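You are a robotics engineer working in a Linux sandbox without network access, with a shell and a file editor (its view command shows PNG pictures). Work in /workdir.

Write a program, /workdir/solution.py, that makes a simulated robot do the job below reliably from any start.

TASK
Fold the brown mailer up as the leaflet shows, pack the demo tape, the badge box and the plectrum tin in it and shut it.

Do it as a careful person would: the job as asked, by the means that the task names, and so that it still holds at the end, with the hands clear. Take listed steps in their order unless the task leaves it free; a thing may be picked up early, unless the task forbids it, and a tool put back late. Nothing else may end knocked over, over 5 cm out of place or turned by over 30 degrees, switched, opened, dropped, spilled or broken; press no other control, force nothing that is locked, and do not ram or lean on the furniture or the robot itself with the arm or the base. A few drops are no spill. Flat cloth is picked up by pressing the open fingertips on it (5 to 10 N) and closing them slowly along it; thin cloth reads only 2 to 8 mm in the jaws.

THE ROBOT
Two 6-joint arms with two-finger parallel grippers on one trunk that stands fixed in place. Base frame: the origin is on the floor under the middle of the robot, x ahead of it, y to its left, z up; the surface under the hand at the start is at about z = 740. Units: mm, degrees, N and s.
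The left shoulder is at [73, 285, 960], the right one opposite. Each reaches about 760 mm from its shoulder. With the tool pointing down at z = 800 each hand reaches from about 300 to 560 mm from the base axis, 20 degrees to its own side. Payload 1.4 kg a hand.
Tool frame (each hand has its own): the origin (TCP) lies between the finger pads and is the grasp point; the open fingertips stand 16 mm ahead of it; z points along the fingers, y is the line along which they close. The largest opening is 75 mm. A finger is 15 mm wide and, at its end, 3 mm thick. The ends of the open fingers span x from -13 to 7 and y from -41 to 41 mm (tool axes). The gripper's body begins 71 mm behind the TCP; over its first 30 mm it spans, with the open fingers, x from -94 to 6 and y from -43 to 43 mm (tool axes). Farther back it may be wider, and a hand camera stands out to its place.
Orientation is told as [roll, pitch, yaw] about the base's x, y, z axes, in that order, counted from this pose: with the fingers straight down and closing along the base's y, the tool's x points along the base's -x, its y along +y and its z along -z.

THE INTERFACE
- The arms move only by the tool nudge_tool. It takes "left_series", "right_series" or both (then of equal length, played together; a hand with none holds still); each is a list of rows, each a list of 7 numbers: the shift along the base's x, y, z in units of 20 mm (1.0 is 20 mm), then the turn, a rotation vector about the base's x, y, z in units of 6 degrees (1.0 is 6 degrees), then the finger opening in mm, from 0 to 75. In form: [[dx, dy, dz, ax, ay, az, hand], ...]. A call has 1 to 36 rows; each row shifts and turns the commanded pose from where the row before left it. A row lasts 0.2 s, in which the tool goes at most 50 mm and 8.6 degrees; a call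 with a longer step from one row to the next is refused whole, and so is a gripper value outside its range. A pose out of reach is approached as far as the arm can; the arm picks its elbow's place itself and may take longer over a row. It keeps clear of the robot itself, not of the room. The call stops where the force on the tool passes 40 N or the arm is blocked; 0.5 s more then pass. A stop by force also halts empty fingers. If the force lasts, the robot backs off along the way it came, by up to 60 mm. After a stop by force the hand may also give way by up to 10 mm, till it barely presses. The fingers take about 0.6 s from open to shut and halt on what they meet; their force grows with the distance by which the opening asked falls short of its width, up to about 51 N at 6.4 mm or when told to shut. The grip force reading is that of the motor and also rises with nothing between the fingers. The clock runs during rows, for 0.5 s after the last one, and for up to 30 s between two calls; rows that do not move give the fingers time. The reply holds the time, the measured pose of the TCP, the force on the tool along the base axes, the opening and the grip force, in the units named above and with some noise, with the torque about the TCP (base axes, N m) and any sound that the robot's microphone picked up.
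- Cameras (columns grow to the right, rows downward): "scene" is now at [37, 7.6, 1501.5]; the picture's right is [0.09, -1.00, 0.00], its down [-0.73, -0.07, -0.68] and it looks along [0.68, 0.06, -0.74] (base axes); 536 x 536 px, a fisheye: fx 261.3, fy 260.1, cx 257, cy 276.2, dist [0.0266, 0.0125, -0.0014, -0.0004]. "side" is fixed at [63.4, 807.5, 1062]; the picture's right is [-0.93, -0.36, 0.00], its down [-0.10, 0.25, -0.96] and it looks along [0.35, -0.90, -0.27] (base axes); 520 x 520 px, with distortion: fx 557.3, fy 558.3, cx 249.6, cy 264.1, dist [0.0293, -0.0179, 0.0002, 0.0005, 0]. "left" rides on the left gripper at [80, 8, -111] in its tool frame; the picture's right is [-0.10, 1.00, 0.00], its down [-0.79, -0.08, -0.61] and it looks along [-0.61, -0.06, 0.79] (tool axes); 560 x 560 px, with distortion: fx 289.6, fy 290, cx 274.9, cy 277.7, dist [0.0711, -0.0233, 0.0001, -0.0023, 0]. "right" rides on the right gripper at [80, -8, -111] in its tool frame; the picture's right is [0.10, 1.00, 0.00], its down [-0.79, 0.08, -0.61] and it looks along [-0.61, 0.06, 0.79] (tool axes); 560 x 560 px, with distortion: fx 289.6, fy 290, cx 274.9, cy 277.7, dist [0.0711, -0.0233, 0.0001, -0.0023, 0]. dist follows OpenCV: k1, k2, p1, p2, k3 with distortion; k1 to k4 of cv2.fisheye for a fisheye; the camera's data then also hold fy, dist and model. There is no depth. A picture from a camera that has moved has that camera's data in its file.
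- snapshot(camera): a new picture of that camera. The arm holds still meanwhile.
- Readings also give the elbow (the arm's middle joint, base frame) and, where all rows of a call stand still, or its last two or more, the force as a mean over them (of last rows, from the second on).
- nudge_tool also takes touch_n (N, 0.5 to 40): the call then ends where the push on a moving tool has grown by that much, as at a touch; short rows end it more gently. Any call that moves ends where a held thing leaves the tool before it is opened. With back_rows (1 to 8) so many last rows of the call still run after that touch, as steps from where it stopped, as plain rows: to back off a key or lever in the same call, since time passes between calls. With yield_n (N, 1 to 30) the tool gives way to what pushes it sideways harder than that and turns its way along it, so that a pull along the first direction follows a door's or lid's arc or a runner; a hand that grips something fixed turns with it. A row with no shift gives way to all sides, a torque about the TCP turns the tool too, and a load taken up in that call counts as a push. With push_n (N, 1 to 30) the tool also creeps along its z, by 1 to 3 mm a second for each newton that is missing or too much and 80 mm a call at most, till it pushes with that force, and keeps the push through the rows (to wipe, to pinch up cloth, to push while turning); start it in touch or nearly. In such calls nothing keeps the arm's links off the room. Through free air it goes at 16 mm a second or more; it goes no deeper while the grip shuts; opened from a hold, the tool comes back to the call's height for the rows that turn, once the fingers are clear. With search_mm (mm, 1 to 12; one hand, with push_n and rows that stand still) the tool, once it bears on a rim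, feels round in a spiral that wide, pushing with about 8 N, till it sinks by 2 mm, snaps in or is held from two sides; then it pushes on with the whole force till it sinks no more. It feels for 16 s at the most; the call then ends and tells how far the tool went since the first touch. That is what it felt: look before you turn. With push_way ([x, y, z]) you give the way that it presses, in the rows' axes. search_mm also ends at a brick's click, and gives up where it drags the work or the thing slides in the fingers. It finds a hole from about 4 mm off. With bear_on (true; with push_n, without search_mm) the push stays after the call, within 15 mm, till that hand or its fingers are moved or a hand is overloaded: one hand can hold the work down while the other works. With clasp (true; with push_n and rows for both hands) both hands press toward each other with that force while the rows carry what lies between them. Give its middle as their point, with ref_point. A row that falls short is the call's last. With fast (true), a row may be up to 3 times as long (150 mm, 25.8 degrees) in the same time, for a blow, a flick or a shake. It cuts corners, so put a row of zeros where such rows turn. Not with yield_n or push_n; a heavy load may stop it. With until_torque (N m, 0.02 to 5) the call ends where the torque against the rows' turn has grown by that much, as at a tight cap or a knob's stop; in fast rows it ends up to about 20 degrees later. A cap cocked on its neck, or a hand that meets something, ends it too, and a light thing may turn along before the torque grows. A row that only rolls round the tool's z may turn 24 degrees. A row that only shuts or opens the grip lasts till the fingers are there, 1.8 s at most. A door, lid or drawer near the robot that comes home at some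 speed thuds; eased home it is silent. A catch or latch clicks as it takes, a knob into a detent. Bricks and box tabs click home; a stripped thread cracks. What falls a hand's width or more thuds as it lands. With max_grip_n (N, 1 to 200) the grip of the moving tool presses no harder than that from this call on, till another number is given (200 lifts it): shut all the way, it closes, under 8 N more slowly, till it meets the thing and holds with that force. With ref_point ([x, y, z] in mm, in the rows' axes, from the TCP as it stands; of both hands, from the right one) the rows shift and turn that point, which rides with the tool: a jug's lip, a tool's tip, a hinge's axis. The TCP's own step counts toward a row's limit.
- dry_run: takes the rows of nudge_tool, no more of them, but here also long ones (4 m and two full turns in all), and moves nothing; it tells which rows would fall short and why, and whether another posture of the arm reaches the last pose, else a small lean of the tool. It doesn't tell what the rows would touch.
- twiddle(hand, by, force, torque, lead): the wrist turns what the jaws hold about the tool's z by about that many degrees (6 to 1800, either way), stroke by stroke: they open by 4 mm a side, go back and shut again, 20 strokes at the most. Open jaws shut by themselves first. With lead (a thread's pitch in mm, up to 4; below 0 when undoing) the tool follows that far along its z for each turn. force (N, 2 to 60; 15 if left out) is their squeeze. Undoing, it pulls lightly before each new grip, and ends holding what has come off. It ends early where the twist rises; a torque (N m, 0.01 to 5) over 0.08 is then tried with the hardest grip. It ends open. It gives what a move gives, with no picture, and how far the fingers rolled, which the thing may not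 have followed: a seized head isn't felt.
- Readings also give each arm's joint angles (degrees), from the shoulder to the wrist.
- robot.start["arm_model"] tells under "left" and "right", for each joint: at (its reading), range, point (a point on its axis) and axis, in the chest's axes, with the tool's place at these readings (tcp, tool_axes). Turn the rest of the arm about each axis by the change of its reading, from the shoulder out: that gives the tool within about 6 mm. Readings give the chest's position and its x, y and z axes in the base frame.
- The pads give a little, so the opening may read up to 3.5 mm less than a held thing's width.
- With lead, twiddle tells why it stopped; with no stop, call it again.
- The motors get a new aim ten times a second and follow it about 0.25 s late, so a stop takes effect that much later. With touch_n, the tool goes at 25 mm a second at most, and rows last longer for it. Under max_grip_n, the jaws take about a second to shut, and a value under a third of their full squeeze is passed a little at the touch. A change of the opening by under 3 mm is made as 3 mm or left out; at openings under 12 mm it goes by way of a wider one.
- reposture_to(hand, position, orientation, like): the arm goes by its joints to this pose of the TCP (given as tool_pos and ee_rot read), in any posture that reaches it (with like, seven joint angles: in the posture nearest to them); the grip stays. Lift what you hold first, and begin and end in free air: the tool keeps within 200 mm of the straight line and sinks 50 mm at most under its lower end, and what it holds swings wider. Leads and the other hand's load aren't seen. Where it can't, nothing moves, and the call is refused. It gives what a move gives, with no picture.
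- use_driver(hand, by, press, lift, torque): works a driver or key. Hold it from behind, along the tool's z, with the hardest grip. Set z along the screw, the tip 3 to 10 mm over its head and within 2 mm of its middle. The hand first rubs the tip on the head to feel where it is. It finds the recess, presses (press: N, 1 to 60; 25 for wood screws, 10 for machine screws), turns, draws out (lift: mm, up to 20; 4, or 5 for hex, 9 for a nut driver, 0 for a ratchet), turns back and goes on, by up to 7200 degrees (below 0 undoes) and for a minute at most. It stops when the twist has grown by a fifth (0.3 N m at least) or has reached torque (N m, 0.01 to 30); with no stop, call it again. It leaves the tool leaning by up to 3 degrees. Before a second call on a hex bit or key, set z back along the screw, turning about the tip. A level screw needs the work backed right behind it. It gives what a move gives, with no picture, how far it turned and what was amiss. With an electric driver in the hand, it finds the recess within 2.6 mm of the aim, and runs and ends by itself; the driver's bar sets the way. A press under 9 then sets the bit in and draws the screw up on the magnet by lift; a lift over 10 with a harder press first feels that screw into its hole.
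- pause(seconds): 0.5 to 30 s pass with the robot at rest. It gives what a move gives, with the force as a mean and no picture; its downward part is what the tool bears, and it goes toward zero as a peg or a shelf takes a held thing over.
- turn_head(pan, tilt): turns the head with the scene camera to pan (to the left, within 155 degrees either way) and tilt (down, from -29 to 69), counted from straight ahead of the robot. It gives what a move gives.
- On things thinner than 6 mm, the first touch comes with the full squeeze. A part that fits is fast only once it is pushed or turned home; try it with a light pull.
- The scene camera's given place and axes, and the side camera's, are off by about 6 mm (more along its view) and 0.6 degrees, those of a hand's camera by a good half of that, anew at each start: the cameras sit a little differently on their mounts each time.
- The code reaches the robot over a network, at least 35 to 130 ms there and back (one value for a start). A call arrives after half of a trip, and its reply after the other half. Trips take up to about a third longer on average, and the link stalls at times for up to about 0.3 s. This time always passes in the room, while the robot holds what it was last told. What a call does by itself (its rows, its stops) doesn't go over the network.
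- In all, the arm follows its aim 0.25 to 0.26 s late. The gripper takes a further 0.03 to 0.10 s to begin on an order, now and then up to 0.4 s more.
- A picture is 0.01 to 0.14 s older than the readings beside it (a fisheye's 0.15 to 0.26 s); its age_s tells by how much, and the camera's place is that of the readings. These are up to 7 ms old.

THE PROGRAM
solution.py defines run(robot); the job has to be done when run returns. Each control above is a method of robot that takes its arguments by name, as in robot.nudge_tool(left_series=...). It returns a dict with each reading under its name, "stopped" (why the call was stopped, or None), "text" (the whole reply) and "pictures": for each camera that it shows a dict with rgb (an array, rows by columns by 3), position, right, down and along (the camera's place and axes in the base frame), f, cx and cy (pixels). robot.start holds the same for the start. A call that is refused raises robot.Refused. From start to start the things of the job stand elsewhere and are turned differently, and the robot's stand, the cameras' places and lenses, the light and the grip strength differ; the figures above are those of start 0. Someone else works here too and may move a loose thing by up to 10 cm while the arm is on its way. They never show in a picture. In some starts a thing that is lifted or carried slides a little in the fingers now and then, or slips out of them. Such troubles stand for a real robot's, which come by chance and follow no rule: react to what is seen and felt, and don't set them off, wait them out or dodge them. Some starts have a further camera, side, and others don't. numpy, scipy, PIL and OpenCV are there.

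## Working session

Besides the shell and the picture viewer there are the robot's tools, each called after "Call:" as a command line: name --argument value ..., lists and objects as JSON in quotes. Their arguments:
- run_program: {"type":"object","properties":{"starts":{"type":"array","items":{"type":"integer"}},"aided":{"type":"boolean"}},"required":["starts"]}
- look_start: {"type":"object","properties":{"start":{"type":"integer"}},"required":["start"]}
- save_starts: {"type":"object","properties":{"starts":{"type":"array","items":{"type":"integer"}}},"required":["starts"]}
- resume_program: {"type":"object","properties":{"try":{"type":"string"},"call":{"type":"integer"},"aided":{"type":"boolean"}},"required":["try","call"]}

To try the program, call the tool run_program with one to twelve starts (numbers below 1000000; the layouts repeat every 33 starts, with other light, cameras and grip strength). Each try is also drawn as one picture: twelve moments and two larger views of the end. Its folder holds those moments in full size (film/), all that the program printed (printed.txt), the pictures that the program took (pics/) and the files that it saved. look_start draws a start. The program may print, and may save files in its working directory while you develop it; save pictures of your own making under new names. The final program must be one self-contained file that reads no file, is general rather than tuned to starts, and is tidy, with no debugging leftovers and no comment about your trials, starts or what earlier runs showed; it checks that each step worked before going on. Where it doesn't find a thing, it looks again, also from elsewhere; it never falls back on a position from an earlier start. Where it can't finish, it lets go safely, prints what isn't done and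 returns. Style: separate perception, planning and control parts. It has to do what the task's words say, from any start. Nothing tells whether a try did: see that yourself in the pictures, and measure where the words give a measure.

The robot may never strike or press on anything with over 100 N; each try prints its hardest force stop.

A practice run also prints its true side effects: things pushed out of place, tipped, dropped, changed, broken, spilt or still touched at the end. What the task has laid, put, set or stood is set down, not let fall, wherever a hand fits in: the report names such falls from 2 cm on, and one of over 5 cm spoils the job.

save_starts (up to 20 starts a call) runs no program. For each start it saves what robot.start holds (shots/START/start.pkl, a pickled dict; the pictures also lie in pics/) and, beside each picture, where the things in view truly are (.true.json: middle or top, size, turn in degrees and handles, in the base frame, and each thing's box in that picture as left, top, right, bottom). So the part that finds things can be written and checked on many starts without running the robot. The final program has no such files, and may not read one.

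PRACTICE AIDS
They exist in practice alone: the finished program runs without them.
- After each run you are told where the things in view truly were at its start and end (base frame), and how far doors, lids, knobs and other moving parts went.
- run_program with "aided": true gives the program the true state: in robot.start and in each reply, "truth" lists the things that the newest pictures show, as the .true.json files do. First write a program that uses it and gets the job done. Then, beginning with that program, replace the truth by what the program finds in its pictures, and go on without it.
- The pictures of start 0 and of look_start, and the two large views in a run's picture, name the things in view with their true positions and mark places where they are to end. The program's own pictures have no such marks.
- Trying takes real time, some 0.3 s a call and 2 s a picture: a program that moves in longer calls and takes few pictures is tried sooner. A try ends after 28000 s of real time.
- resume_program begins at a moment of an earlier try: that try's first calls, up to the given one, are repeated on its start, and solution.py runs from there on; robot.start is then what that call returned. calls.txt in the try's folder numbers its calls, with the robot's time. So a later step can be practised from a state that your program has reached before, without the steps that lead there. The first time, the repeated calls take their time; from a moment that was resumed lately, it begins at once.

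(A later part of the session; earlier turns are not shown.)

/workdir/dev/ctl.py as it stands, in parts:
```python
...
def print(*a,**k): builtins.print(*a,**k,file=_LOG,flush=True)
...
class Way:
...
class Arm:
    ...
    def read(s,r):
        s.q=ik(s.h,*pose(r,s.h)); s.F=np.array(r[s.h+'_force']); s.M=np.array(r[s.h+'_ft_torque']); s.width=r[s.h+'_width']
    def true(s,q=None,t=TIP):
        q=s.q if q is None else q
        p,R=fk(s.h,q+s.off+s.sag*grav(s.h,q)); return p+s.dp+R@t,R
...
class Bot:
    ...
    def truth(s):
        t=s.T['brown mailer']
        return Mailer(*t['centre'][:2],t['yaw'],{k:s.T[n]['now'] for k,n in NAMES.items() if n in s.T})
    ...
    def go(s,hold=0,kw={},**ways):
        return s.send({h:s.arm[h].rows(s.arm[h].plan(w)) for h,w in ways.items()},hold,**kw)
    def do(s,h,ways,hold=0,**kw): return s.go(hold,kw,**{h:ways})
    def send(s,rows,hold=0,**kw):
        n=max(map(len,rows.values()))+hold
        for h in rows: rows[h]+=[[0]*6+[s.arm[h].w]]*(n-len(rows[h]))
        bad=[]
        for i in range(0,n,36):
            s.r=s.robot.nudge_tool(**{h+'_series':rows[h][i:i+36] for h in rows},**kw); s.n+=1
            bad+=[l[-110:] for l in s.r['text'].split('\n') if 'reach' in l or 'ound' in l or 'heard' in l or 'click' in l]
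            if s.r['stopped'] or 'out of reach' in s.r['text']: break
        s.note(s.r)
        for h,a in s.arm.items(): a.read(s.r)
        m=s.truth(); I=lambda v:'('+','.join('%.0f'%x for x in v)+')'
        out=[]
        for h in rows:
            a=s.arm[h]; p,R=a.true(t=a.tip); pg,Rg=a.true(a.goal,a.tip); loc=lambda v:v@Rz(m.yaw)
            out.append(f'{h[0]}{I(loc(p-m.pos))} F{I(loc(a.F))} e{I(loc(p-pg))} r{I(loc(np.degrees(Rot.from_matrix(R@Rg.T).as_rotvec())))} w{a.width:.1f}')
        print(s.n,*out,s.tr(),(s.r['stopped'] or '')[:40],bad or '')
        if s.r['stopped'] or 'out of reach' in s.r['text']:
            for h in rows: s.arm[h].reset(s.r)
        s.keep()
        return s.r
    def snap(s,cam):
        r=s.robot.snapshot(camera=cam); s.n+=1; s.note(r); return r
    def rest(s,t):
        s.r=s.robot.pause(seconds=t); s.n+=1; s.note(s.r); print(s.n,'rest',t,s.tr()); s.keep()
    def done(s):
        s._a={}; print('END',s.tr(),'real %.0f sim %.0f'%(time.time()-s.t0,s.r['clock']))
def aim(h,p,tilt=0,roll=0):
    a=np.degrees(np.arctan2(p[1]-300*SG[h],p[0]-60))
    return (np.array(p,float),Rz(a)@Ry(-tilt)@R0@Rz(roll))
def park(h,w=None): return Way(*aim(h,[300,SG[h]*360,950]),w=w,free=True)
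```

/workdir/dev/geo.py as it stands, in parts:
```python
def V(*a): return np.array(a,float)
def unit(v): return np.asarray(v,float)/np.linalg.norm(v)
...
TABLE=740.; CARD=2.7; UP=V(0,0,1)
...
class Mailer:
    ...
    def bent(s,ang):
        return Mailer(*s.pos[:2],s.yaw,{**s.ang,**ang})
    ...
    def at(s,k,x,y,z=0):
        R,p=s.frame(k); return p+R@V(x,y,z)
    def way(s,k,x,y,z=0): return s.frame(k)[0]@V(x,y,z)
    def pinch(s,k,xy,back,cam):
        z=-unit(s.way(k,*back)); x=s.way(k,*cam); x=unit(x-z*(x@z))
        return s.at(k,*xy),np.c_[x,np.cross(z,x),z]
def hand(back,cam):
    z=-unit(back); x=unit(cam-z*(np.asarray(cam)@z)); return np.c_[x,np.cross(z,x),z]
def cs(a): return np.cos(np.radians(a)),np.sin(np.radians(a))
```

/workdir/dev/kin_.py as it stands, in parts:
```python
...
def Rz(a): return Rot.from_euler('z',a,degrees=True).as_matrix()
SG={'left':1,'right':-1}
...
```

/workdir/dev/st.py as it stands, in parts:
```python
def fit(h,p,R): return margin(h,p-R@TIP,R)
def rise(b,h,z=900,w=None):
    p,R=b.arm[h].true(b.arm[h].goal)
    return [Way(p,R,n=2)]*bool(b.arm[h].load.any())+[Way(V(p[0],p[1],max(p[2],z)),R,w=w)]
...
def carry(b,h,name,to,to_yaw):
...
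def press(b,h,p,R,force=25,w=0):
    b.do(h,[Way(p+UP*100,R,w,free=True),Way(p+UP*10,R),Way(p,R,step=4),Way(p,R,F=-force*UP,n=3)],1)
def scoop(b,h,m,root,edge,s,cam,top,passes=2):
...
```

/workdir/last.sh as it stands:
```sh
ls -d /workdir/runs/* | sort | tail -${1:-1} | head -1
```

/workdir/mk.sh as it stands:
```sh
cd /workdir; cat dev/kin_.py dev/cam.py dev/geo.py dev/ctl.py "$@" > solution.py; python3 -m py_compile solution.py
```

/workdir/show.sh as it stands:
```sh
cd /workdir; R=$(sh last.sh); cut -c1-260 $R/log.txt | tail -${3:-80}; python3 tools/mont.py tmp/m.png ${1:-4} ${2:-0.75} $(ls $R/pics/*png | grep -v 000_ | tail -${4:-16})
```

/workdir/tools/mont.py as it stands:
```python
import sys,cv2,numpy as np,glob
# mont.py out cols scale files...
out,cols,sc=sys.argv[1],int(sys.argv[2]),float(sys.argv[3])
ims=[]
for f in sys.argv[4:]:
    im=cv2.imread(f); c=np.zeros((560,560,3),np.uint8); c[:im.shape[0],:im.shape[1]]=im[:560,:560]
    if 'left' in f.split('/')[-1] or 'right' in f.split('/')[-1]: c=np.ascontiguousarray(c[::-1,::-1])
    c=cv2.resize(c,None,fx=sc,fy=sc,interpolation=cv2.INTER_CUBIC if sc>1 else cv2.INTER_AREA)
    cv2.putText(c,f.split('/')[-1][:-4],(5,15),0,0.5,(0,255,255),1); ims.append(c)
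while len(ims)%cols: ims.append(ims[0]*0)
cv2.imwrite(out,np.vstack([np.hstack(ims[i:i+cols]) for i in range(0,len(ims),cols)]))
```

```bash
cd /workdir; cat >> dev/st.py <<'EOF'
def wrap(a): return (a+180)%360-180
def shove(b,m,x,y,yaw,force=12):
    d=np.clip(wrap(yaw-m.yaw),-90,90); c0,c1=m.pos+UP*CARD/2,V(x,y,TABLE+CARD)
    def spot(h,u,phi,tilt):
        return aim(h,c0+(c1-c0)*u+Rz(phi+d*u)@V(0,SG[h]*105,0),tilt)
    phi,tilt=max(((-d/2+e,t) for e in range(-20,21,5) for t in (20,30,40)),key=lambda k:min(min(fit(h,*spot(h,u,*k)) for h in SG for u in (0,.5,1)),20)-abs(k[0]+d/2)/5-k[1]/10)
    n=int(max(abs(d)/4,np.linalg.norm(c1-c0)/10))+2; ways={}
    for h in SG:
        p,R=spot(h,0,phi,tilt)
        ways[h]=[Way(p+UP*100,R,0,free=True),Way(p+UP*10,R),Way(p,R,step=4),Way(p,R,F=-force*UP,n=3)]
    b.go(1,**ways)
    for h in SG:
        ways[h]=[]
        for u in np.arange(1,n+1)/n:
            p,R=spot(h,u,phi,tilt); v=p-spot(h,u-1/n,phi,tilt)[0]
            ways[h].append(Way(p,R,F=force*(.35*v/(np.linalg.norm(v)+1)-UP),n=1))
        ways[h].append(Way(p,R,F=-force*UP,n=2))
    b.go(1,**ways)
    b.go(**{h:rise(b,h,860) for h in SG})
def front_wall(b,sg):
    m=b.truth(); hl,hw=HAND[sg],HAND[-sg]; cam=V(-1,0,0); x=-sg*28
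    c,n=cs(40)
    b.do(hw,[park(hw)])
    press(b,hl,m.at('base',x,-5,1.35),hand(m.way('base',-.25*sg*n,n,c),cam))
    m=b.truth()
    pad=scoop(b,hw,m,'front',129.5,(x,0,0),cam,40)
    def held(a,r=48,lean=0,**k):
        c,n=cs(lean); return Way(*m.bent({'front':a}).pinch('front',(x,-56.5-r),(-sg*n,-c),(-sg,0)),**k)
    nrm=lambda a:m.bent({'front':a}).way('front',0,0,1)
    b.do(hw,[held(45,48,pad=pad,F=3*nrm(45),step=8)])
    b.do(hw,[held(50,48,pad=pad,w=0,F=3*nrm(50),n=5)],2)
    b.snap(hw)
    b.do(hw,[held(a,F=3*nrm(a)) for a in (60,70)])
    b.do(hl,rise(b,hl,800)+[park(hl)])
    hinge=m.way('base',-1,0)
    for a in (90,110,125,135,143):
        b.do(hw,[held(a,lean=np.interp(a,(70,140),(0,20)),F=-UP*np.interp(a,(110,143),(6,15)),M=.25*hinge*(a<130))],1)
    b.rest(4)
    b.do(hw,[held(a,lean=np.interp(a,(70,140),(0,20)),F=-2*UP) for a in (125,110,90)],1)
    p,R=b.arm[hw].true(b.arm[hw].goal)
    b.do(hw,[Way(p,R,50,n=3),Way(p+UP*60,R)]); b.snap(hw)
EOF
cat > dev/e8.py <<'EOF'
def run(robot):
    b=Bot(robot)
    carry(b,'right','badge box',V(330,-500,TABLE),0)
    for i in range(3):
        m=b.truth()
        if np.hypot(m.pos[0]-380,m.pos[1]+110)<12 and abs(m.yaw)<5: break
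        shove(b,m,380,-110,0)
    front_wall(b,1)
    b.done()
EOF
sh mk.sh dev/st.py dev/e8.py; head -20 runs/024_start31/calls.txt | cut -c1-100
```

```text
1 2.0 s nudge_tool
2 7.0 s nudge_tool
3 12.2 s nudge_tool
4 18.0 s nudge_tool
5 21.2 s nudge_tool
6 25.0 s nudge_tool
7 26.7 s nudge_tool
8 32.3 s nudge_tool
9 36.9 s nudge_tool
10 41.0 s nudge_tool
11 45.8 s nudge_tool
12 51.0 s nudge_tool
13 53.9 s nudge_tool
14 58.9 s nudge_tool
15 60.3 s nudge_tool
16 61.6 s nudge_tool
17 63.0 s nudge_tool
18 64.3 s nudge_tool
19 66.5 s nudge_tool
20 66.6 s snapshot
```

Call:
resume_program --try "024_start31" --call 13 --aided true

```text
start 31: the program crashed; ended at 104 s after 15 calls; force stops 0; side effects: mo box is still touched; picture: runs/025_start31/film.png
truly, at the start (base frame, mm): brown mailer middle [425.0, -23.0, 741.0], turned -86.0 degrees; demo tape middle [535.0, 317.0, 775.0], turned -55.0 degrees; brown mailer inside top [429.0, -23.0, 743.0], turned -86.0 degrees; badge box middle [358.0, -341.0, 749.0], turned 90.0 degrees; plectrum tin middle [563.0, -209.0, 748.0], turned 96.0 degrees; brown mailer left front ear middle [326.0, 82.0, 741.0], turned to -0.0 degrees (shut 90.0, open 0.0); brown mailer left outer wall middle [416.0, 104.0, 741.0], turned to -0.0 degrees (shut 90.0, open 0.0); brown mailer left wall top middle [413.0, 144.0, 741.0], turned to 0.0 degrees (shut 90.0, open 0.0); brown mailer front wall middle [333.0, -30.0, 741.0], turned to -0.0 degrees (shut 90.0, open 0.0); brown mailer left inner wall middle [410.0, 183.0, 741.0], turned to 0.0 degrees (shut 90.0, open 0.0); brown mailer right front ear middle [342.0, -142.0, 741.0], turned to -0.0 degrees (shut 90.0, open 0.0); brown mailer right inner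 wall middle [441.0, -229.0, 741.0], turned to 0.0 degrees (shut 90.0, open 0.0); brown mailer right wall top middle [438.0, -190.0, 741.0], turned to 0.0 degrees (shut 90.0, open 0.0); brown mailer right outer wall middle [435.0, -150.0, 741.0], turned to -0.0 degrees (shut 90.0, open 0.0); brown mailer left back ear middle [508.0, 96.0, 741.0], turned to 0.0 degrees (shut 90.0, open 0.0); brown mailer back wall middle [518.0, -16.0, 741.0], turned to -0.0 degrees (shut 90.0, open 0.0)
truly, at the end (base frame, mm): brown mailer middle [378.0, -96.0, 741.0], turned -20.0 degrees; demo tape middle [377.0, 469.0, 775.0], turned 21.0 degrees; brown mailer inside top [379.0, -92.0, 743.0], turned -20.0 degrees; badge box middle [341.0, -495.0, 749.0], turned -180.0 degrees; plectrum tin middle [445.0, -492.0, 748.0], turned 0.0 degrees; brown mailer left outer wall middle [258.0, -53.0, 741.0], turned to 0.0 degrees (shut 90.0, open 0.0); brown mailer back wall middle [409.0, -8.0, 741.0], turned to 0.0 degrees (shut 90.0, open 0.0); brown mailer front wall middle [347.0, -183.0, 741.0], turned to 0.0 degrees (shut 90.0, open 0.0); brown mailer left back ear middle [303.0, 29.0, 742.0], turned to 0.2 degrees (shut 90.0, open 0.0); brown mailer left front ear middle [241.0, -144.0, 742.0], turned to 0.2 degrees (shut 90.0, open 0.0); brown mailer left wall top middle [220.0, -39.0, 741.0], turned to -0.0 degrees (shut 90.0, open 0.0); brown mailer right outer wall middle [498.0, -139.0, 742.0], turned to 0.0 degrees (shut 90.0, open 0.0); brown mailer right back ear middle [515.0, -47.0, 742.0], turned to 0.6 degrees (shut 90.0, open 0.0); brown mailer left inner wall middle [184.0, -26.0, 741.0], turned to 0.0 degrees (shut 90.0, open 0.0); brown mailer right front ear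 middle [453.0, -220.0, 742.0], turned to 0.3 degrees (shut 90.0, open 0.0); brown mailer lid middle [440.0, 78.0, 741.0], turned to -0.0 degrees (shut 90.0, open 0.0)
truly, parts that move: brown mailer left front ear turns from 90 (shut) to 0 (open) degrees: -0 at the start, -0 to 0.2 on the way, 0.2 at the end; brown mailer left outer wall turns from 90 (shut) to 0 (open) degrees: -0 at the start, -0 to 0.1 on the way, 0 at the end; brown mailer left wall top turns from 90 (shut) to 0 (open) degrees: 0 at the start, 0 to 0 on the way, -0 at the end; brown mailer front wall turns from 90 (shut) to 0 (open) degrees: -0 at the start, -0 to -0 on the way, 0 at the end; brown mailer left inner wall turns from 90 (shut) to 0 (open) degrees: 0 at the start, 0 to 0 on the way, 0 at the end; brown mailer right front ear turns from 90 (shut) to 0 (open) degrees: -0 at the start, -0 to 0.3 on the way, 0.3 at the end; brown mailer right inner wall turns from 90 (shut) to 0 (open) degrees: 0 at the start, 0 to 0 on the way, 0 at the end; brown mailer right wall top turns from 90 (shut) to 0 (open) degrees: 0 at the start, 0 to 0 on the way, -0 at the end
Traceback (most recent call last):
  File "solution.py", line 316, in run
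    front_wall(b,1)
    ~~~~~~~~~~^^^^^
  File "solution.py", line 293, in front_wall
    pad=scoop(b,hw,m,'front',129.5,(x,0,0),cam,40)
  File "solution.py", line 252, in scoop
    o=m.at('base',*(V(*u2)*d+V(*s)))-UP*(CARD/2+1.6)
                    ~~~~~~~~^~~~~~
ValueError: operands could not be broadcast together with shapes (2,) (3,)
```

```bash
cd /workdir; cut -c1-220 $(sh last.sh)/log.txt
```

```text
resumed /workdir/runs/024_start31/state.pkl 13
carry badge box 20.0
14 r(396,-82,2) F(0,0,0) e(-0,-0,-1) r(0,0,-0) w75.0 [425 -23 -86]   
15 r(396,-83,-0) F(-0,0,2) e(-1,-1,-3) r(-0,0,-0) w49.0 [425 -23 -86]   
16 r(469,-129,2) F(-0,1,-0) e(-0,-1,-0) r(-0,0,-0) w49.0 [425 -23 -86]   
17 r(326,-149,208) F(1,1,-1) e(-1,-0,-0) r(0,0,-0) w75.0 [425 -23 -86]   
18 l(-74,75,-1) F(1,1,12) e(-2,-2,-2) r(-0,0,1) w0.0 r(70,-82,-1) F(-1,1,11) e(-1,-5,-2) r(-1,0,-0) w0.0 [425 -23 -86]   
19 l(-81,15,-0) F(0,4,11) e(0,26,-2) r(5,0,2) w0.0 r(95,-75,-3) F(-3,-1,16) e(-29,-21,-5) r(-4,6,1) w0.0 [381 -71 -35]   
20 l(-81,1,114) F(-0,1,-1) e(0,4,-4) r(1,0,0) w0.0 r(122,-53,114) F(-0,-0,-0) e(-1,1,-5) r(0,1,0) w0.0 [378 -74 -33]   
21 l(-32,103,-1) F(1,-0,12) e(-2,3,-2) r(1,0,0) w0.0 r(25,-103,-0) F(0,0,11) e(-5,-2,-2) r(-0,1,0) w0.0 [378 -74 -33]   
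22 l(-45,81,1) F(3,3,8) e(10,17,-0) r(3,-2,2) w0.0 r(37,-106,-2) F(-5,-0,16) e(-41,-8,-4) r(-1,9,1) w0.0 [376 -90 -23] bear+=0  
23 l(-56,68,117) F(-0,-0,-2) e(-0,3,-2) r(1,-0,0) w0.0 r(73,-98,119) F(0,-0,-2) e(-2,0,1) r(0,1,0) w0.0 [377 -91 -22] bear+?=0  
24 l(-22,105,-0) F(1,-0,11) e(-2,2,-2) r(1,0,0) w0.0 r(15,-104,-1) F(0,-1,13) e(-5,-1,-2) r(-0,1,0) w0.0 [377 -91 -22] bear+=0  
25 l(-34,92,1) F(3,2,8) e(12,15,-1) r(2,-3,2) w0.0 r(21,-106,-2) F(-5,0,16) e(-41,-3,-4) r(-1,9,1) w0.0 [377 -95 -20] bear+=1  
26 l(-49,79,118) F(-0,1,-1) e(-1,3,-1) r(1,-0,0) w0.0 r(59,-101,118) F(0,-0,-1) e(-2,3,-1) r(1,1,0) w0.0 [378 -95 -20]   
27 r(14,-274,208) F(-1,-0,-1) e(-3,2,-1) r(0,0,1) w0.0 [378 -95 -20]   
28 l(-38,-2,-6) F(-1,1,23) e(-9,2,-8) r(1,2,-0) w0.0 [378 -96 -20]   
```

```bash
cd /workdir; python3 - <<'EOF'
s=open('dev/st.py').read()
s=s.replace("(V(*u2)*d+V(*s))","(V(*u2,0)*d+V(*s))").replace("yaw,force=12):","yaw,force=7):")
s=s.replace("""            ways[h].append(Way(p,R,F=force*(.35*v/(np.linalg.norm(v)+1)-UP),n=1))
        ways[h].append(Way(p,R,F=-force*UP,n=2))
    b.go(1,**ways)
    b.go(**{h:rise(b,h,860) for h in SG})""","""            ways[h].append(Way(p,R,F=force*(.55*v/(np.linalg.norm(v)+1)-UP),n=1))
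    b.go(1,**ways)
    for i in range(2):
        for h in SG:
            w=ways[h][-1]; e=(spot(h,1,phi,tilt)[0]-b.arm[h].true()[0])*[1,1,0]
            ways[h]=[Way(w.p,w.R,F=w.load[:3]+e/8,n=3)]
        b.go(1,**ways)
    for h in SG:
        p,R=b.arm[h].true(); ways[h]=[Way(p,R,F=-force*UP,n=2),Way(p,R,n=1),Way(p+UP*100,R)]
    b.go(**ways)""")
open('dev/st.py','w').write(s)
s=open('dev/e8.py').read()
s=s.replace("    carry(b,'right','badge box',V(330,-500,TABLE),0)\n","")
open('dev/e8.py','w').write(s)
EOF
sh mk.sh dev/st.py dev/e8.py
```

```text
(no output)
```

Call:
resume_program --try "025_start31" --call 17 --aided true

```text
start 31: the program ran to its end; ended at 152 s after 41 calls; force stops 0; side effects: none; picture: runs/026_start31/film.png
truly, at the start (base frame, mm): brown mailer middle [425.0, -23.0, 741.0], turned -86.0 degrees; demo tape middle [535.0, 317.0, 775.0], turned -55.0 degrees; brown mailer inside top [429.0, -23.0, 743.0], turned -86.0 degrees; badge box middle [358.0, -341.0, 749.0], turned 90.0 degrees; plectrum tin middle [563.0, -209.0, 748.0], turned 96.0 degrees; brown mailer left front ear middle [326.0, 82.0, 741.0], turned to -0.0 degrees (shut 90.0, open 0.0); brown mailer left outer wall middle [416.0, 104.0, 741.0], turned to -0.0 degrees (shut 90.0, open 0.0); brown mailer left wall top middle [413.0, 144.0, 741.0], turned to 0.0 degrees (shut 90.0, open 0.0); brown mailer front wall middle [333.0, -30.0, 741.0], turned to -0.0 degrees (shut 90.0, open 0.0); brown mailer left inner wall middle [410.0, 183.0, 741.0], turned to 0.0 degrees (shut 90.0, open 0.0); brown mailer right front ear middle [342.0, -142.0, 741.0], turned to -0.0 degrees (shut 90.0, open 0.0); brown mailer right inner wall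 middle [441.0, -229.0, 741.0], turned to 0.0 degrees (shut 90.0, open 0.0); brown mailer right wall top middle [438.0, -190.0, 741.0], turned to 0.0 degrees (shut 90.0, open 0.0); brown mailer right outer wall middle [435.0, -150.0, 741.0], turned to -0.0 degrees (shut 90.0, open 0.0); brown mailer left back ear middle [508.0, 96.0, 741.0], turned to 0.0 degrees (shut 90.0, open 0.0); brown mailer back wall middle [518.0, -16.0, 741.0], turned to -0.0 degrees (shut 90.0, open 0.0)
truly, at the end (base frame, mm): brown mailer middle [379.0, -106.0, 741.0], turned -8.0 degrees; demo tape middle [377.0, 469.0, 775.0], turned 21.0 degrees; brown mailer inside top [380.0, -102.0, 743.0], turned -8.0 degrees; badge box middle [341.0, -495.0, 749.0], turned -180.0 degrees; plectrum tin middle [445.0, -492.0, 748.0], turned 0.0 degrees; brown mailer front wall middle [366.0, -198.0, 742.0], turned to 0.6 degrees (shut 90.0, open 0.0); brown mailer left front ear middle [255.0, -181.0, 742.0], turned to 0.1 degrees (shut 90.0, open 0.0); brown mailer left outer wall middle [253.0, -88.0, 742.0], turned to 0.0 degrees (shut 90.0, open 0.0); brown mailer right front ear middle [478.0, -212.0, 742.0], turned to 0.2 degrees (shut 90.0, open 0.0); brown mailer left wall top middle [214.0, -82.0, 742.0], turned to -0.0 degrees (shut 90.0, open 0.0); brown mailer back wall middle [392.0, -14.0, 742.0], turned to 0.0 degrees (shut 90.0, open 0.0); brown mailer right outer wall middle [506.0, -124.0, 742.0], turned to 0.0 degrees (shut 90.0, open 0.0); brown mailer left back ear middle [281.0, 1.0, 742.0], turned to 0.1 degrees (shut 90.0, open 0.0); brown mailer left inner wall middle [175.0, -77.0, 742.0], turned to -0.0 degrees (shut 90.0, open 0.0); brown mailer right back ear middle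 [504.0, -31.0, 742.0], turned to 0.3 degrees (shut 90.0, open 0.0); brown mailer right wall top middle [545.0, -129.0, 742.0], turned to -0.0 degrees (shut 90.0, open 0.0)
truly, parts that move: brown mailer left front ear turns from 90 (shut) to 0 (open) degrees: -0 at the start, -0 to 0.1 on the way, 0.1 at the end; brown mailer left outer wall turns from 90 (shut) to 0 (open) degrees: -0 at the start, -0 to -0 on the way, 0 at the end; brown mailer left wall top turns from 90 (shut) to 0 (open) degrees: 0 at the start, 0 to 0 on the way, -0 at the end; brown mailer front wall turns from 90 (shut) to 0 (open) degrees: -0 at the start, -0.1 to 4.7 on the way, 0.6 at the end; brown mailer left inner wall turns from 90 (shut) to 0 (open) degrees: 0 at the start, 0 to 0 on the way, -0 at the end; brown mailer right front ear turns from 90 (shut) to 0 (open) degrees: -0 at the start, -0 to 0.2 on the way, 0.2 at the end; brown mailer right inner wall turns from 90 (shut) to 0 (open) degrees: 0 at the start, 0 to 0 on the way, 0 at the end; brown mailer right wall top turns from 90 (shut) to 0 (open) degrees: 0 at the start, 0 to 0 on the way, -0 at the end
```

```bash
cd /workdir; sh show.sh 2 .8
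```

```text
resumed /workdir/runs/025_start31/state.pkl 17
18 l(-73,75,0) F(-0,1,7) e(-1,-1,-1) r(-0,0,1) w0.0 r(70,-80,0) F(-0,1,8) e(-2,-4,-1) r(-1,0,-0) w0.0 [425 -23 -86]   
19 l(-81,12,2) F(1,4,7) e(3,6,0) r(1,-1,1) w0.0 r(110,-65,-1) F(-3,-2,5) e(-6,-3,-2) r(-1,1,0) w0.0 [379 -78 -28]   
20 l(-81,15,1) F(1,3,6) e(0,-0,-1) r(0,-0,0) w0.0 r(110,-65,-1) F(-2,-1,5) e(-3,-1,-2) r(-0,1,0) w0.0 [376 -81 -25]   
21 l(-81,14,1) F(-0,3,6) e(0,-1,-1) r(0,-0,0) w0.0 r(111,-64,-1) F(-3,-1,4) e(-2,-0,-2) r(-0,1,0) w0.0 [376 -81 -25]   
22 l(-81,15,98) F(0,-0,-1) e(-0,0,-2) r(0,-0,0) w0.0 r(111,-64,98) F(-1,-0,-1) e(-1,0,-2) r(-0,0,0) w0.0 [375 -81 -25]   
23 l(-25,103,0) F(0,-0,8) e(-2,1,-1) r(0,0,-0) w0.0 r(20,-103,0) F(1,1,7) e(-3,-1,-1) r(-0,0,-0) w0.0 [375 -81 -25]   
24 l(-41,85,2) F(3,2,4) e(2,1,1) r(-0,-0,-0) w0.0 r(35,-108,-1) F(-4,-0,8) e(-15,-4,-2) r(-1,3,0) w0.0 [379 -99 -14]   
25 l(-42,84,2) F(3,2,6) e(-1,-3,0) r(-0,-0,-1) w0.0 r(62,-107,2) F(-1,-0,-0) e(16,-2,1) r(-0,-3,-1) w0.0 [380 -101 -12]   
26 l(-42,84,2) F(3,1,6) e(-1,-3,0) r(-0,-0,-1) w0.0 r(60,-106,0) F(-0,-1,3) e(15,-1,-1) r(-0,-3,-1) w0.0 [380 -101 -12]   
27 l(-45,87,101) F(-0,0,-1) e(-2,3,-1) r(0,0,-0) w0.0 r(60,-108,99) F(-1,-0,-1) e(-0,-2,-2) r(-0,0,-0) w0.0 [380 -101 -12]   
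28 l(-13,106,1) F(-1,0,8) e(-2,2,-1) r(0,0,0) w0.0 r(7,-105,0) F(-0,-0,8) e(-4,-0,-1) r(0,0,-0) w0.0 [380 -101 -12]   
29 l(-22,99,2) F(3,1,4) e(6,4,0) r(0,-1,1) w0.0 r(12,-107,-1) F(-5,1,9) e(-18,-0,-2) r(-0,4,1) w0.0 [380 -104 -10]   
30 l(-25,97,2) F(3,2,5) e(-0,-1,0) r(0,-1,0) w0.0 r(40,-108,1) F(-3,-0,1) e(15,-2,-0) r(-0,-3,-1) w0.0 [380 -106 -8]   
31 l(-24,97,2) F(4,2,6) e(-1,-1,0) r(0,-1,0) w0.0 r(42,-107,1) F(-1,-0,2) e(15,-1,-1) r(-0,-3,-1) w0.0 [379 -106 -8]   
32 l(-25,99,100) F(-0,0,-1) e(-1,2,-1) r(1,-0,0) w0.0 r(41,-109,99) F(1,0,-2) e(-1,-2,-1) r(-0,0,-0) w0.0 [379 -106 -8]   
33 r(-45,-262,208) F(-1,-0,-1) e(-2,1,-0) r(0,0,0) w0.0 [379 -106 -8]   
34 l(-38,1,-7) F(0,0,23) e(-10,6,-8) r(1,2,0) w0.0 [379 -106 -8]   
35 r(-29,-139,84) F(0,0,1) e(-1,2,-3) r(0,0,-0) w74.7 [379 -106 -8]   
36 r(-31,-139,-4) F(3,-1,2) e(-3,0,-1) r(-0,1,-0) w74.7 [379 -106 -8]   
37 r(-29,-129,-4) F(-1,-3,1) e(-1,1,-1) r(0,0,-0) w74.7 [379 -106 -8]   
38 r(-28,-124,5) F(0,0,-1) e(-0,5,-1) r(1,0,-0) w74.7 [379 -106 -8] front=1  
39 r(-27,-127,7) F(1,1,-1) e(1,4,0) r(1,0,0) w74.7 [379 -106 -8]   
40 r(-31,-136,-4) F(-0,0,-1) e(-3,4,-1) r(1,0,-0) w74.7 [379 -106 -8]   
41 r(-31,-129,-4) F(-1,-4,1) e(-3,1,-1) r(-0,1,-0) w74.7 [379 -106 -8]   
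42 r(-30,-128,3) F(-0,-3,-2) e(-2,0,-3) r(-0,1,-0) w75.0 [379 -106 -8] front=5  
43 r(-31,-111,15) F(-2,1,1) e(-3,17,12) r(4,1,0) w74.7 [379 -106 -8] front=1  
44 r(-35,-94,52) F(-1,-0,0) e(-7,17,9) r(5,1,1) w74.7 [379 -106 -8]   
45 r(-28,-79,41) F(0,-0,-1) e(-0,12,7) r(3,0,0) w74.7 [379 -106 -8]   
46 r(-28,-77,45) F(-2,0,-1) e(-0,11,8) r(3,0,0) w0.0 [379 -106 -8]   
48 r(-25,-60,51) F(1,-1,-1) e(3,13,6) r(3,-0,-0) w0.0 [379 -106 -8]   
49 l(-148,452,209) F(1,1,-1) e(-5,2,1) r(0,0,-0) w0.0 [379 -106 -8]   
50 r(-37,-68,38) F(-1,-1,1) e(-9,-11,-10) r(-3,2,-0) w0.0 [379 -106 -8]   
51 r(-35,-43,34) F(-1,-2,0) e(-7,-3,-11) r(-1,2,-0) w0.0 [379 -106 -8]   
52 r(-33,-22,14) F(-0,-3,1) e(-5,7,-25) r(3,1,-2) w0.0 [379 -106 -8]   
53 r(-33,-7,0) F(-1,-3,3) e(-5,16,-34) r(6,0,-4) w0.0 [379 -106 -8]   
54 r(-33,-5,-2) F(-1,-1,7) e(-5,13,-31) r(6,-1,-3) w0.0 [379 -106 -8]   
55 rest 4 [379 -106 -8] 
56 r(-30,-58,45) F(1,2,0) e(-2,-2,-3) r(-1,1,-0) w0.0 [379 -106 -8]   
57 r(-29,-56,109) F(-0,0,-0) e(-1,0,1) r(0,0,-0) w50.5 [379 -106 -8]   
END [379 -106 -8] front=1 real 101 sim 152
```

```bash
cd /workdir; python3 - <<'EOF'
s=open('dev/st.py').read()
i=s.index('def shove'); j=s.index('def front_wall')
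s=s[:i]+'''POCKETS=[((0,-125),(0,-1),(-1,1))]+[((s*x,y),(s*u,v),k) for s in (1,-1) for (x,y),(u,v),k in (((145,-63),(.7,-.7),0),((145,63),(.7,.7),0),((103,134),(.97,.25),0),((81,240),(.8,.6),0))]
def shove(b,m,x,y,yaw):
    def between(u): return Mailer(m.pos[0]+(x-m.pos[0])*u,m.pos[1]+(y-m.pos[1])*u,m.yaw+wrap(yaw-m.yaw)*u)
    def spot(h,k,u,out=0):
        p=between(u).at('base',*(V(*k[0])+out*V(*k[1])),-CARD/2); r=np.hypot(p[0]-60,p[1]-300*SG[h])
        return aim(h,p,np.interp(r,(420,600),(8,35)))
    def rate(a,c,end):
        d=unit(V(*a[0])-V(*c[0]))
        if min(d@a[1],-d@c[1])<.7: return -1e9
        out=20
        for u in (0,end/2,end):
            (p,R),(q,S)=spot('left',a,u),spot('right',c,u)
            out=min(out,fit('left',p+UP*70,R),fit('right',q+UP*70,S),(min(p[0],q[0])-250)/2,(p[1]-q[1]-150)/4)
        return out+20*end if out>8 else out-100
    a,c,end=max(((a,c,e) for a in POCKETS for c in POCKETS if a!=c for e in (1,.7,.4)),key=lambda k:rate(*k))
    print('shove',a[0],c[0],end,rate(a,c,end))
    use={'left':a,'right':c}; n=int(end*max(abs(wrap(yaw-m.yaw))/5,np.hypot(x-m.pos[0],y-m.pos[1])/15))+2
    def at(h,u,out,z=0,**k): p,R=spot(h,use[h],u,out); return Way(p+UP*z,R,**k)
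    b.go(1,**{h:[at(h,0,18,70,w=0,free=True),at(h,0,18,10),at(h,0,18,F=-3*UP,step=4)] for h in SG})
    b.go(1,**{h:[at(h,0,-8,F=-3*UP,step=8)] for h in SG})
    b.go(2,**{h:[at(h,end*k/n,-8,F=-3*UP,n=1) for k in range(1,n+1)] for h in SG})
    b.go(**{h:[at(h,end,8,n=2),at(h,end,10,100)] for h in SG})
'''+s[j:]
open('dev/st.py','w').write(s)
EOF
cat > dev/e8.py <<'EOF'
def run(robot):
    b=Bot(robot)
    for i in range(3):
        m=b.truth()
        if np.hypot(m.pos[0]-380,m.pos[1]+110)<15 and abs(m.yaw)<6: break
        shove(b,m,380,-110,0)
    sg=1
    m=b.truth(); hl,h=HAND[sg],HAND[-sg]; cam=V(-1,0,0); x=-sg*28
    c,n=cs(40)
    b.do(h,[park(h)])
    press(b,hl,m.at('base',x,-5,1.35),hand(m.way('base',-.25*sg*n,n,c),cam),28)
    m=b.truth()
    u=m.way('base',0,-1); L=73
    o=m.at('base',x,-56.5)-UP*(CARD/2+1.6)
    def tool(t): c,n=cs(t); return hand(c*UP+n*u,m.way('base',-1,0))
    pad=np.sign(tool(0)[:,1]@u)
    def arc(a,dr,t,f=0,fp=0,z=0,**k):
        c,n=cs(a); rad=c*u+n*UP
        return Way(o+(L+dr)*rad+UP*z,tool(t),F=-f*rad+fp*(c*UP-n*u),pad=pad,**k)
    b.do(h,[arc(0,12,10,z=90,w=75,free=True)])
    for i in range(4):
        t=10
        b.do(h,[arc(0,12,t,z=14,step=20),arc(0,10,t,step=5),arc(0,0,t,step=5),arc(0,0,t,7,n=3)],1)
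        b.do(h,[arc(12,0,t,7,2,n=1)])
        b.do(h,[arc(12,3,t,0,n=2),arc(12,12,t,0,n=1)])
        print('   rest',b.truth().ang['front'])
    b.done()
EOF
sh mk.sh dev/st.py dev/e8.py
```

```text
(no output)
```

Call:
resume_program --try "025_start31" --call 17 --aided true

```text
start 31: the program ran to its end; ended at 125 s after 27 calls; force stops 0; side effects: mo box is still touched; picture: runs/027_start31/film.png
truly, at the start (base frame, mm): brown mailer middle [425.0, -23.0, 741.0], turned -86.0 degrees; demo tape middle [535.0, 317.0, 775.0], turned -55.0 degrees; brown mailer inside top [429.0, -23.0, 743.0], turned -86.0 degrees; badge box middle [358.0, -341.0, 749.0], turned 90.0 degrees; plectrum tin middle [563.0, -209.0, 748.0], turned 96.0 degrees; brown mailer left front ear middle [326.0, 82.0, 741.0], turned to -0.0 degrees (shut 90.0, open 0.0); brown mailer left outer wall middle [416.0, 104.0, 741.0], turned to -0.0 degrees (shut 90.0, open 0.0); brown mailer left wall top middle [413.0, 144.0, 741.0], turned to 0.0 degrees (shut 90.0, open 0.0); brown mailer front wall middle [333.0, -30.0, 741.0], turned to -0.0 degrees (shut 90.0, open 0.0); brown mailer left inner wall middle [410.0, 183.0, 741.0], turned to 0.0 degrees (shut 90.0, open 0.0); brown mailer right front ear middle [342.0, -142.0, 741.0], turned to -0.0 degrees (shut 90.0, open 0.0); brown mailer right inner wall middle [441.0, -229.0, 741.0], turned to 0.0 degrees (shut 90.0, open 0.0); brown mailer right wall top middle [438.0, -190.0, 741.0], turned to 0.0 degrees (shut 90.0, open 0.0); brown mailer right outer wall middle [435.0, -150.0, 741.0], turned to -0.0 degrees (shut 90.0, open 0.0); brown mailer left back ear middle [508.0, 96.0, 741.0],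 turned to 0.0 degrees (shut 90.0, open 0.0); brown mailer back wall middle [518.0, -16.0, 741.0], turned to -0.0 degrees (shut 90.0, open 0.0)
truly, at the end (base frame, mm): brown mailer middle [365.0, -96.0, 741.0], turned -3.0 degrees; demo tape middle [377.0, 469.0, 775.0], turned 21.0 degrees; brown mailer inside top [365.0, -92.0, 743.0], turned -3.0 degrees; badge box middle [341.0, -495.0, 749.0], turned -180.0 degrees; plectrum tin middle [445.0, -492.0, 748.0], turned 0.0 degrees; brown mailer front wall middle [361.0, -188.0, 742.0], turned to 0.3 degrees (shut 90.0, open 0.0); brown mailer left front ear middle [248.0, -182.0, 742.0], turned to 0.0 degrees (shut 90.0, open 0.0); brown mailer left outer wall middle [238.0, -90.0, 741.0], turned to -0.0 degrees (shut 90.0, open 0.0); brown mailer back wall middle [369.0, -3.0, 742.0], turned to 0.0 degrees (shut 90.0, open 0.0); brown mailer left back ear middle [257.0, 1.0, 742.0], turned to 0.0 degrees (shut 90.0, open 0.0); brown mailer left wall top middle [198.0, -88.0, 741.0], turned to 0.1 degrees (shut 90.0, open 0.0); brown mailer right front ear middle [473.0, -192.0, 742.0], turned to 0.1 degrees (shut 90.0, open 0.0); brown mailer right outer wall middle [492.0, -102.0, 742.0], turned to 0.0 degrees (shut 90.0, open 0.0); brown mailer right back ear middle [482.0, -9.0, 742.0], turned to 0.1 degrees (shut 90.0, open 0.0); brown mailer left inner wall middle [159.0, -86.0, 742.0], turned to -0.0 degrees (shut 90.0, open 0.0); brown mailer lid middle [374.0, 89.0, 742.0], turned to -0.0 degrees (shut 90.0, open 0.0)
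truly, parts that move: brown mailer left front ear turns from 90 (shut) to 0 (open) degrees: -0 at the start, -0 to -0 on the way, 0 at the end; brown mailer left outer wall turns from 90 (shut) to 0 (open) degrees: -0 at the start, -0.4 to -0 on the way, -0 at the end; brown mailer left wall top turns from 90 (shut) to 0 (open) degrees: 0 at the start, 0 to 0.2 on the way, 0.1 at the end; brown mailer front wall turns from 90 (shut) to 0 (open) degrees: -0 at the start, -0 to 7.3 on the way, 0.3 at the end; brown mailer left inner wall turns from 90 (shut) to 0 (open) degrees: 0 at the start, 0 to 0 on the way, -0 at the end; brown mailer right front ear turns from 90 (shut) to 0 (open) degrees: -0 at the start, -0 to 0.1 on the way, 0.1 at the end; brown mailer right inner wall turns from 90 (shut) to 0 (open) degrees: 0 at the start, 0 to 0 on the way, -0 at the end; brown mailer right wall top turns from 90 (shut) to 0 (open) degrees: 0 at the start, 0 to 0.1 on the way, 0.1 at the end
```

```bash
cd /workdir; cut -c1-220 $(sh last.sh)/log.txt
```

```text
resumed /workdir/runs/025_start31/state.pkl 17
shove (-145, 63) (145, -63) 0.7 34.0
18 l(-160,70,-3) F(-1,-0,5) e(-2,-5,-2) r(-1,0,0) w0.0 r(156,-83,-4) F(0,1,5) e(-2,-7,-3) r(-1,0,-0) w0.0 [425 -23 -86]   
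19 l(-153,65,-2) F(-1,3,2) e(-13,8,-1) r(2,2,1) w0.0 r(154,-81,-5) F(3,-3,3) e(14,-24,-4) r(-5,-3,-1) w0.0 [425 -23 -86]   
20 l(-144,60,-2) F(-1,2,3) e(-10,16,-1) r(4,2,1) w0.0 r(144,-66,-6) F(-1,-2,4) e(-7,-11,-4) r(-2,2,-0) w0.0 [389 -75 -29]   
21 l(-147,62,98) F(-0,-0,-0) e(0,4,-1) r(1,-0,0) w0.0 r(161,-72,96) F(-0,0,-2) e(-1,-1,-3) r(-0,0,0) w0.0 [390 -75 -28]   
shove (81, 240) (0, -125) 1 40
22 l(89,253,-2) F(-3,-1,6) e(-6,2,-0) r(1,1,0) w0.0 r(-6,-146,-3) F(1,0,4) e(-6,-3,-2) r(-1,1,-0) w0.0 [390 -75 -28]   
23 l(82,245,-0) F(2,2,2) e(8,10,1) r(1,-2,1) w0.0 r(-7,-142,-4) F(-1,-4,4) e(-7,-25,-3) r(-5,1,-1) w0.0 [390 -75 -28]   
24 l(80,242,-2) F(3,0,2) e(11,9,-1) r(2,-2,1) w0.0 r(-1,-127,-5) F(-4,1,4) e(-39,-1,-3) r(0,8,-0) w0.0 [358 -97 -7]   
25 l(86,247,95) F(1,-1,-0) e(-0,3,-3) r(1,-0,-0) w0.0 r(22,-139,97) F(-0,0,-2) e(-2,4,-1) r(1,0,0) w0.0 [366 -101 -4]   
shove (81, 240) (0, -125) 1 40
26 l(89,255,-3) F(-1,1,4) e(-6,5,-2) r(1,1,-0) w0.0 r(-7,-141,-4) F(1,-0,4) e(-7,2,-3) r(0,1,0) w0.0 [366 -101 -4]   
27 l(82,244,-2) F(3,1,2) e(7,9,-1) r(2,-2,0) w0.0 r(-7,-130,-4) F(-1,-3,3) e(-7,-13,-3) r(-3,1,-0) w0.0 [366 -101 -4]   
28 l(82,241,-2) F(3,2,2) e(5,8,-1) r(2,-1,0) w0.0 r(-7,-131,-5) F(-3,-1,4) e(-28,-8,-3) r(-2,6,0) w0.0 [365 -103 -3]   
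29 l(92,249,97) F(0,-0,-2) e(0,5,-1) r(1,-0,-0) w0.0 r(19,-138,98) F(-0,0,-2) e(-3,3,-1) r(1,0,0) w0.0 [365 -103 -3]   
30 r(-54,-259,207) F(-1,0,-1) e(-2,1,-1) r(1,0,0) w0.0 [365 -103 -3]   
31 l(-31,-4,2) F(0,1,2) e(-3,0,1) r(-1,0,-0) w0.0 [365 -104 -3]  stopped in row 21 (left hand): the arm w 
32 r(-31,-141,80) F(-0,-0,0) e(-3,1,-7) r(0,1,0) w74.7 [365 -104 -3]   
33 r(-31,-127,-4) F(-1,-6,5) e(-3,4,-1) r(1,1,-0) w75.0 [365 -103 -3]   
34 r(-31,-126,5) F(-2,-6,-2) e(-3,4,-8) r(1,1,0) w75.0 [365 -102 -3] front=6  
35 r(-32,-139,9) F(2,-0,-1) e(-4,3,-5) r(0,1,1) w74.7 [365 -101 -3]   
   rest 0.2
36 r(-32,-127,-4) F(-2,-7,5) e(-4,5,-1) r(1,2,-0) w75.0 [365 -101 -3]   
37 r(-32,-127,4) F(0,-4,-1) e(-4,6,-8) r(1,1,0) w75.0 [365 -99 -3] front=6  
38 r(-32,-142,8) F(1,0,-0) e(-4,3,-7) r(0,1,1) w74.7 [365 -99 -3] front=1  
   rest 0.7
39 r(-32,-127,-4) F(-2,-6,4) e(-4,8,-1) r(1,1,0) w75.0 [365 -99 -3]   
40 r(-31,-126,5) F(1,-6,-0) e(-3,8,-7) r(1,1,0) w75.0 [365 -98 -3] front=7  
41 r(-31,-144,10) F(1,1,-1) e(-4,3,-5) r(0,1,0) w74.7 [365 -97 -3]   
   rest 0.0
42 r(-31,-127,-4) F(-2,-5,4) e(-3,9,-1) r(2,1,0) w75.0 [365 -97 -3]   
43 r(-30,-127,6) F(1,-5,-1) e(-2,9,-6) r(2,1,0) w75.0 [365 -96 -3] front=7  
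44 r(-33,-144,10) F(1,1,-1) e(-5,4,-5) r(1,1,1) w74.7 [365 -96 -3]   
   rest 0.3
END [365 -96 -3]  real 63 sim 124
```

```bash
cd /workdir; sed -i "s/(s.r\['stopped'\] or '')\[:40\]/(s.r['stopped'] or '')[:200]/" dev/ctl.py; python3 - <<'EOF'
s=open('dev/e8.py').read()
i=s.index('    for i in range(3):'); j=s.index('    sg=1')
s=s[:i]+s[j:]
s=s.replace("    b.do(h,[park(h)])\n","")
i=s.index('    for i in range(4):')
s=s[:i]+'''    for i in range(2):
        t=10
        b.do(h,[arc(0,12,t,z=14,step=20),arc(0,10,t,step=5),arc(0,0,t,step=5),arc(0,0,t,7,n=3)],1)
        b.do(h,[arc(14,0,t,7,4,n=1),arc(26,0,t,7,5,n=1)])
        b.do(h,[arc(26,3,t,0,n=2),arc(26,16,t,0,n=1)])
        print('   rest',b.truth().ang['front'])
        if b.truth().ang['front']>4: break
    b.done()
'''
open('dev/e8.py','w').write(s)
EOF
sh mk.sh dev/st.py dev/e8.py
```

```text
(no output)
```

Call:
resume_program --try "027_start31" --call 30 --aided true

```text
start 31: the program ran to its end; ended at 116 s after 8 calls; force stops 0; side effects: mo box is still touched; picture: runs/028_start31/film.png
truly, at the start (base frame, mm): brown mailer middle [425.0, -23.0, 741.0], turned -86.0 degrees; demo tape middle [535.0, 317.0, 775.0], turned -55.0 degrees; brown mailer inside top [429.0, -23.0, 743.0], turned -86.0 degrees; badge box middle [358.0, -341.0, 749.0], turned 90.0 degrees; plectrum tin middle [563.0, -209.0, 748.0], turned 96.0 degrees; brown mailer left front ear middle [326.0, 82.0, 741.0], turned to -0.0 degrees (shut 90.0, open 0.0); brown mailer left outer wall middle [416.0, 104.0, 741.0], turned to -0.0 degrees (shut 90.0, open 0.0); brown mailer left wall top middle [413.0, 144.0, 741.0], turned to 0.0 degrees (shut 90.0, open 0.0); brown mailer front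 wall middle [333.0, -30.0, 741.0], turned to -0.0 degrees (shut 90.0, open 0.0); brown mailer left inner wall middle [410.0, 183.0, 741.0], turned to 0.0 degrees (shut 90.0, open 0.0); brown mailer right front ear middle [342.0, -142.0, 741.0], turned to -0.0 degrees (shut 90.0, open 0.0); brown mailer right inner wall middle [441.0, -229.0, 741.0], turned to 0.0 degrees (shut 90.0, open 0.0); brown mailer right wall top middle [438.0, -190.0, 741.0], turned to 0.0 degrees (shut 90.0, open 0.0); brown mailer right outer wall middle [435.0, -150.0, 741.0], turned to -0.0 degrees (shut 90.0, open 0.0); brown mailer left back ear middle [508.0, 96.0, 741.0], turned to 0.0 degrees (shut 90.0, open 0.0); brown mailer back wall middle [518.0, -16.0, 741.0], turned to -0.0 degrees (shut 90.0, open 0.0)
truly, at the end (base frame, mm): brown mailer middle [365.0, -97.0, 741.0], turned -3.0 degrees; demo tape middle [377.0, 469.0, 775.0], turned 21.0 degrees; brown mailer inside top [365.0, -93.0, 743.0], turned -3.0 degrees; badge box middle [341.0, -495.0, 749.0], turned -180.0 degrees; plectrum tin middle [445.0, -492.0, 748.0], turned 0.0 degrees; brown mailer front wall middle [361.0, -190.0, 742.0], turned to 0.1 degrees (shut 90.0, open 0.0); brown mailer back wall middle [370.0, -4.0, 741.0], turned to -0.0 degrees (shut 90.0, open 0.0); brown mailer left outer wall middle [238.0, -91.0, 741.0], turned to -0.0 degrees (shut 90.0, open 0.0); brown mailer left front ear middle [248.0, -183.0, 742.0], turned to 0.0 degrees (shut 90.0, open 0.0); brown mailer left back ear middle [257.0, 0.0, 742.0], turned to 0.1 degrees (shut 90.0, open 0.0); brown mailer left wall top middle [198.0, -89.0, 742.0], turned to 0.1 degrees (shut 90.0, open 0.0); brown mailer right front ear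 middle [473.0, -194.0, 742.0], turned to 0.1 degrees (shut 90.0, open 0.0); brown mailer right outer wall middle [492.0, -104.0, 742.0], turned to 0.1 degrees (shut 90.0, open 0.0); brown mailer right back ear middle [482.0, -11.0, 742.0], turned to 0.2 degrees (shut 90.0, open 0.0); brown mailer left inner wall middle [159.0, -87.0, 742.0], turned to -0.0 degrees (shut 90.0, open 0.0); brown mailer lid middle [374.0, 87.0, 742.0], turned to 0.0 degrees (shut 90.0, open 0.0)
truly, parts that move: brown mailer left front ear turns from 90 (shut) to 0 (open) degrees: -0 at the start, -0 to -0 on the way, 0 at the end; brown mailer left outer wall turns from 90 (shut) to 0 (open) degrees: -0 at the start, -0.4 to -0 on the way, -0 at the end; brown mailer left wall top turns from 90 (shut) to 0 (open) degrees: 0 at the start, 0 to 0.2 on the way, 0.1 at the end; brown mailer front wall turns from 90 (shut) to 0 (open) degrees: -0 at the start, -0 to 0.1 on the way, 0.1 at the end; brown mailer left inner wall turns from 90 (shut) to 0 (open) degrees: 0 at the start, 0 to 0 on the way, -0 at the end; brown mailer right front ear turns from 90 (shut) to 0 (open) degrees: -0 at the start, -0 to 0.1 on the way, 0.1 at the end; brown mailer right inner wall turns from 90 (shut) to 0 (open) degrees: 0 at the start, 0 to 0 on the way, -0 at the end; brown mailer right wall top turns from 90 (shut) to 0 (open) degrees: 0 at the start, 0 to 0.1 on the way, 0.1 at the end
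```

```bash
cd /workdir; cut -c1-320 $(sh last.sh)/log.txt
```

```text
resumed /workdir/runs/027_start31/state.pkl 30
31 l(-30,-4,2) F(0,1,3) e(-2,0,1) r(-1,0,-0) w0.0 [365 -104 -3]  stopped in row 21 (left hand): the arm was blocked; the commanded pose is now the measured one 
32 r(-31,-141,80) F(1,1,1) e(-3,0,-7) r(0,1,0) w74.7 [365 -104 -3]   
33 r(-31,-127,-4) F(-1,-6,5) e(-3,3,-1) r(1,1,0) w75.0 [365 -103 -3]   
34 r(-26,-93,28) F(1,0,-1) e(2,34,-1) r(7,-0,1) w74.7 [365 -100 -3]   
35 r(-33,-136,30) F(1,1,-0) e(-5,5,-6) r(1,1,1) w74.7 [365 -100 -3]   
   rest 0.1
36 r(-32,-128,-4) F(-1,-6,5) e(-4,7,-1) r(1,1,-0) w75.0 [365 -99 -3]   
37 r(-24,-97,29) F(0,1,0) e(3,32,0) r(6,-0,1) w74.7 [365 -97 -3]   
38 r(-33,-140,29) F(1,1,-1) e(-5,3,-7) r(1,1,0) w74.7 [365 -97 -3]   
   rest 0.1
END [365 -97 -3]  real 19 sim 116
```

```bash
cd /workdir; sed -i "s/cam),28)/cam),22)/" dev/e8.py; python3 - <<'EOF'
s=open('dev/e8.py').read()
i=s.index('    for i in range(2):')
s=s[:i]+'''    for t,f in ((10,7),(0,7),(20,7)):
        b.do(h,[arc(0,12,t,z=14,step=20),arc(0,10,t,step=5),arc(0,0,t,step=5),arc(0,0,t,f,n=3)],1)
        for a in (6,10,14,18,22,26):
            b.do(h,[arc(a,0,t,f,min(a/4,4.5),n=1)])
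            if b.truth().ang['front']<2: break
        b.do(h,[arc(a,3,t,0,n=2),arc(a,16,t,0,n=1)])
        print('   rest',b.truth().ang['front'])
        if b.truth().ang['front']>4: break
    b.snap(h)
    b.done()
'''
open('dev/e8.py','w').write(s)
EOF
sh mk.sh dev/st.py dev/e8.py
```

```text
(no output)
```

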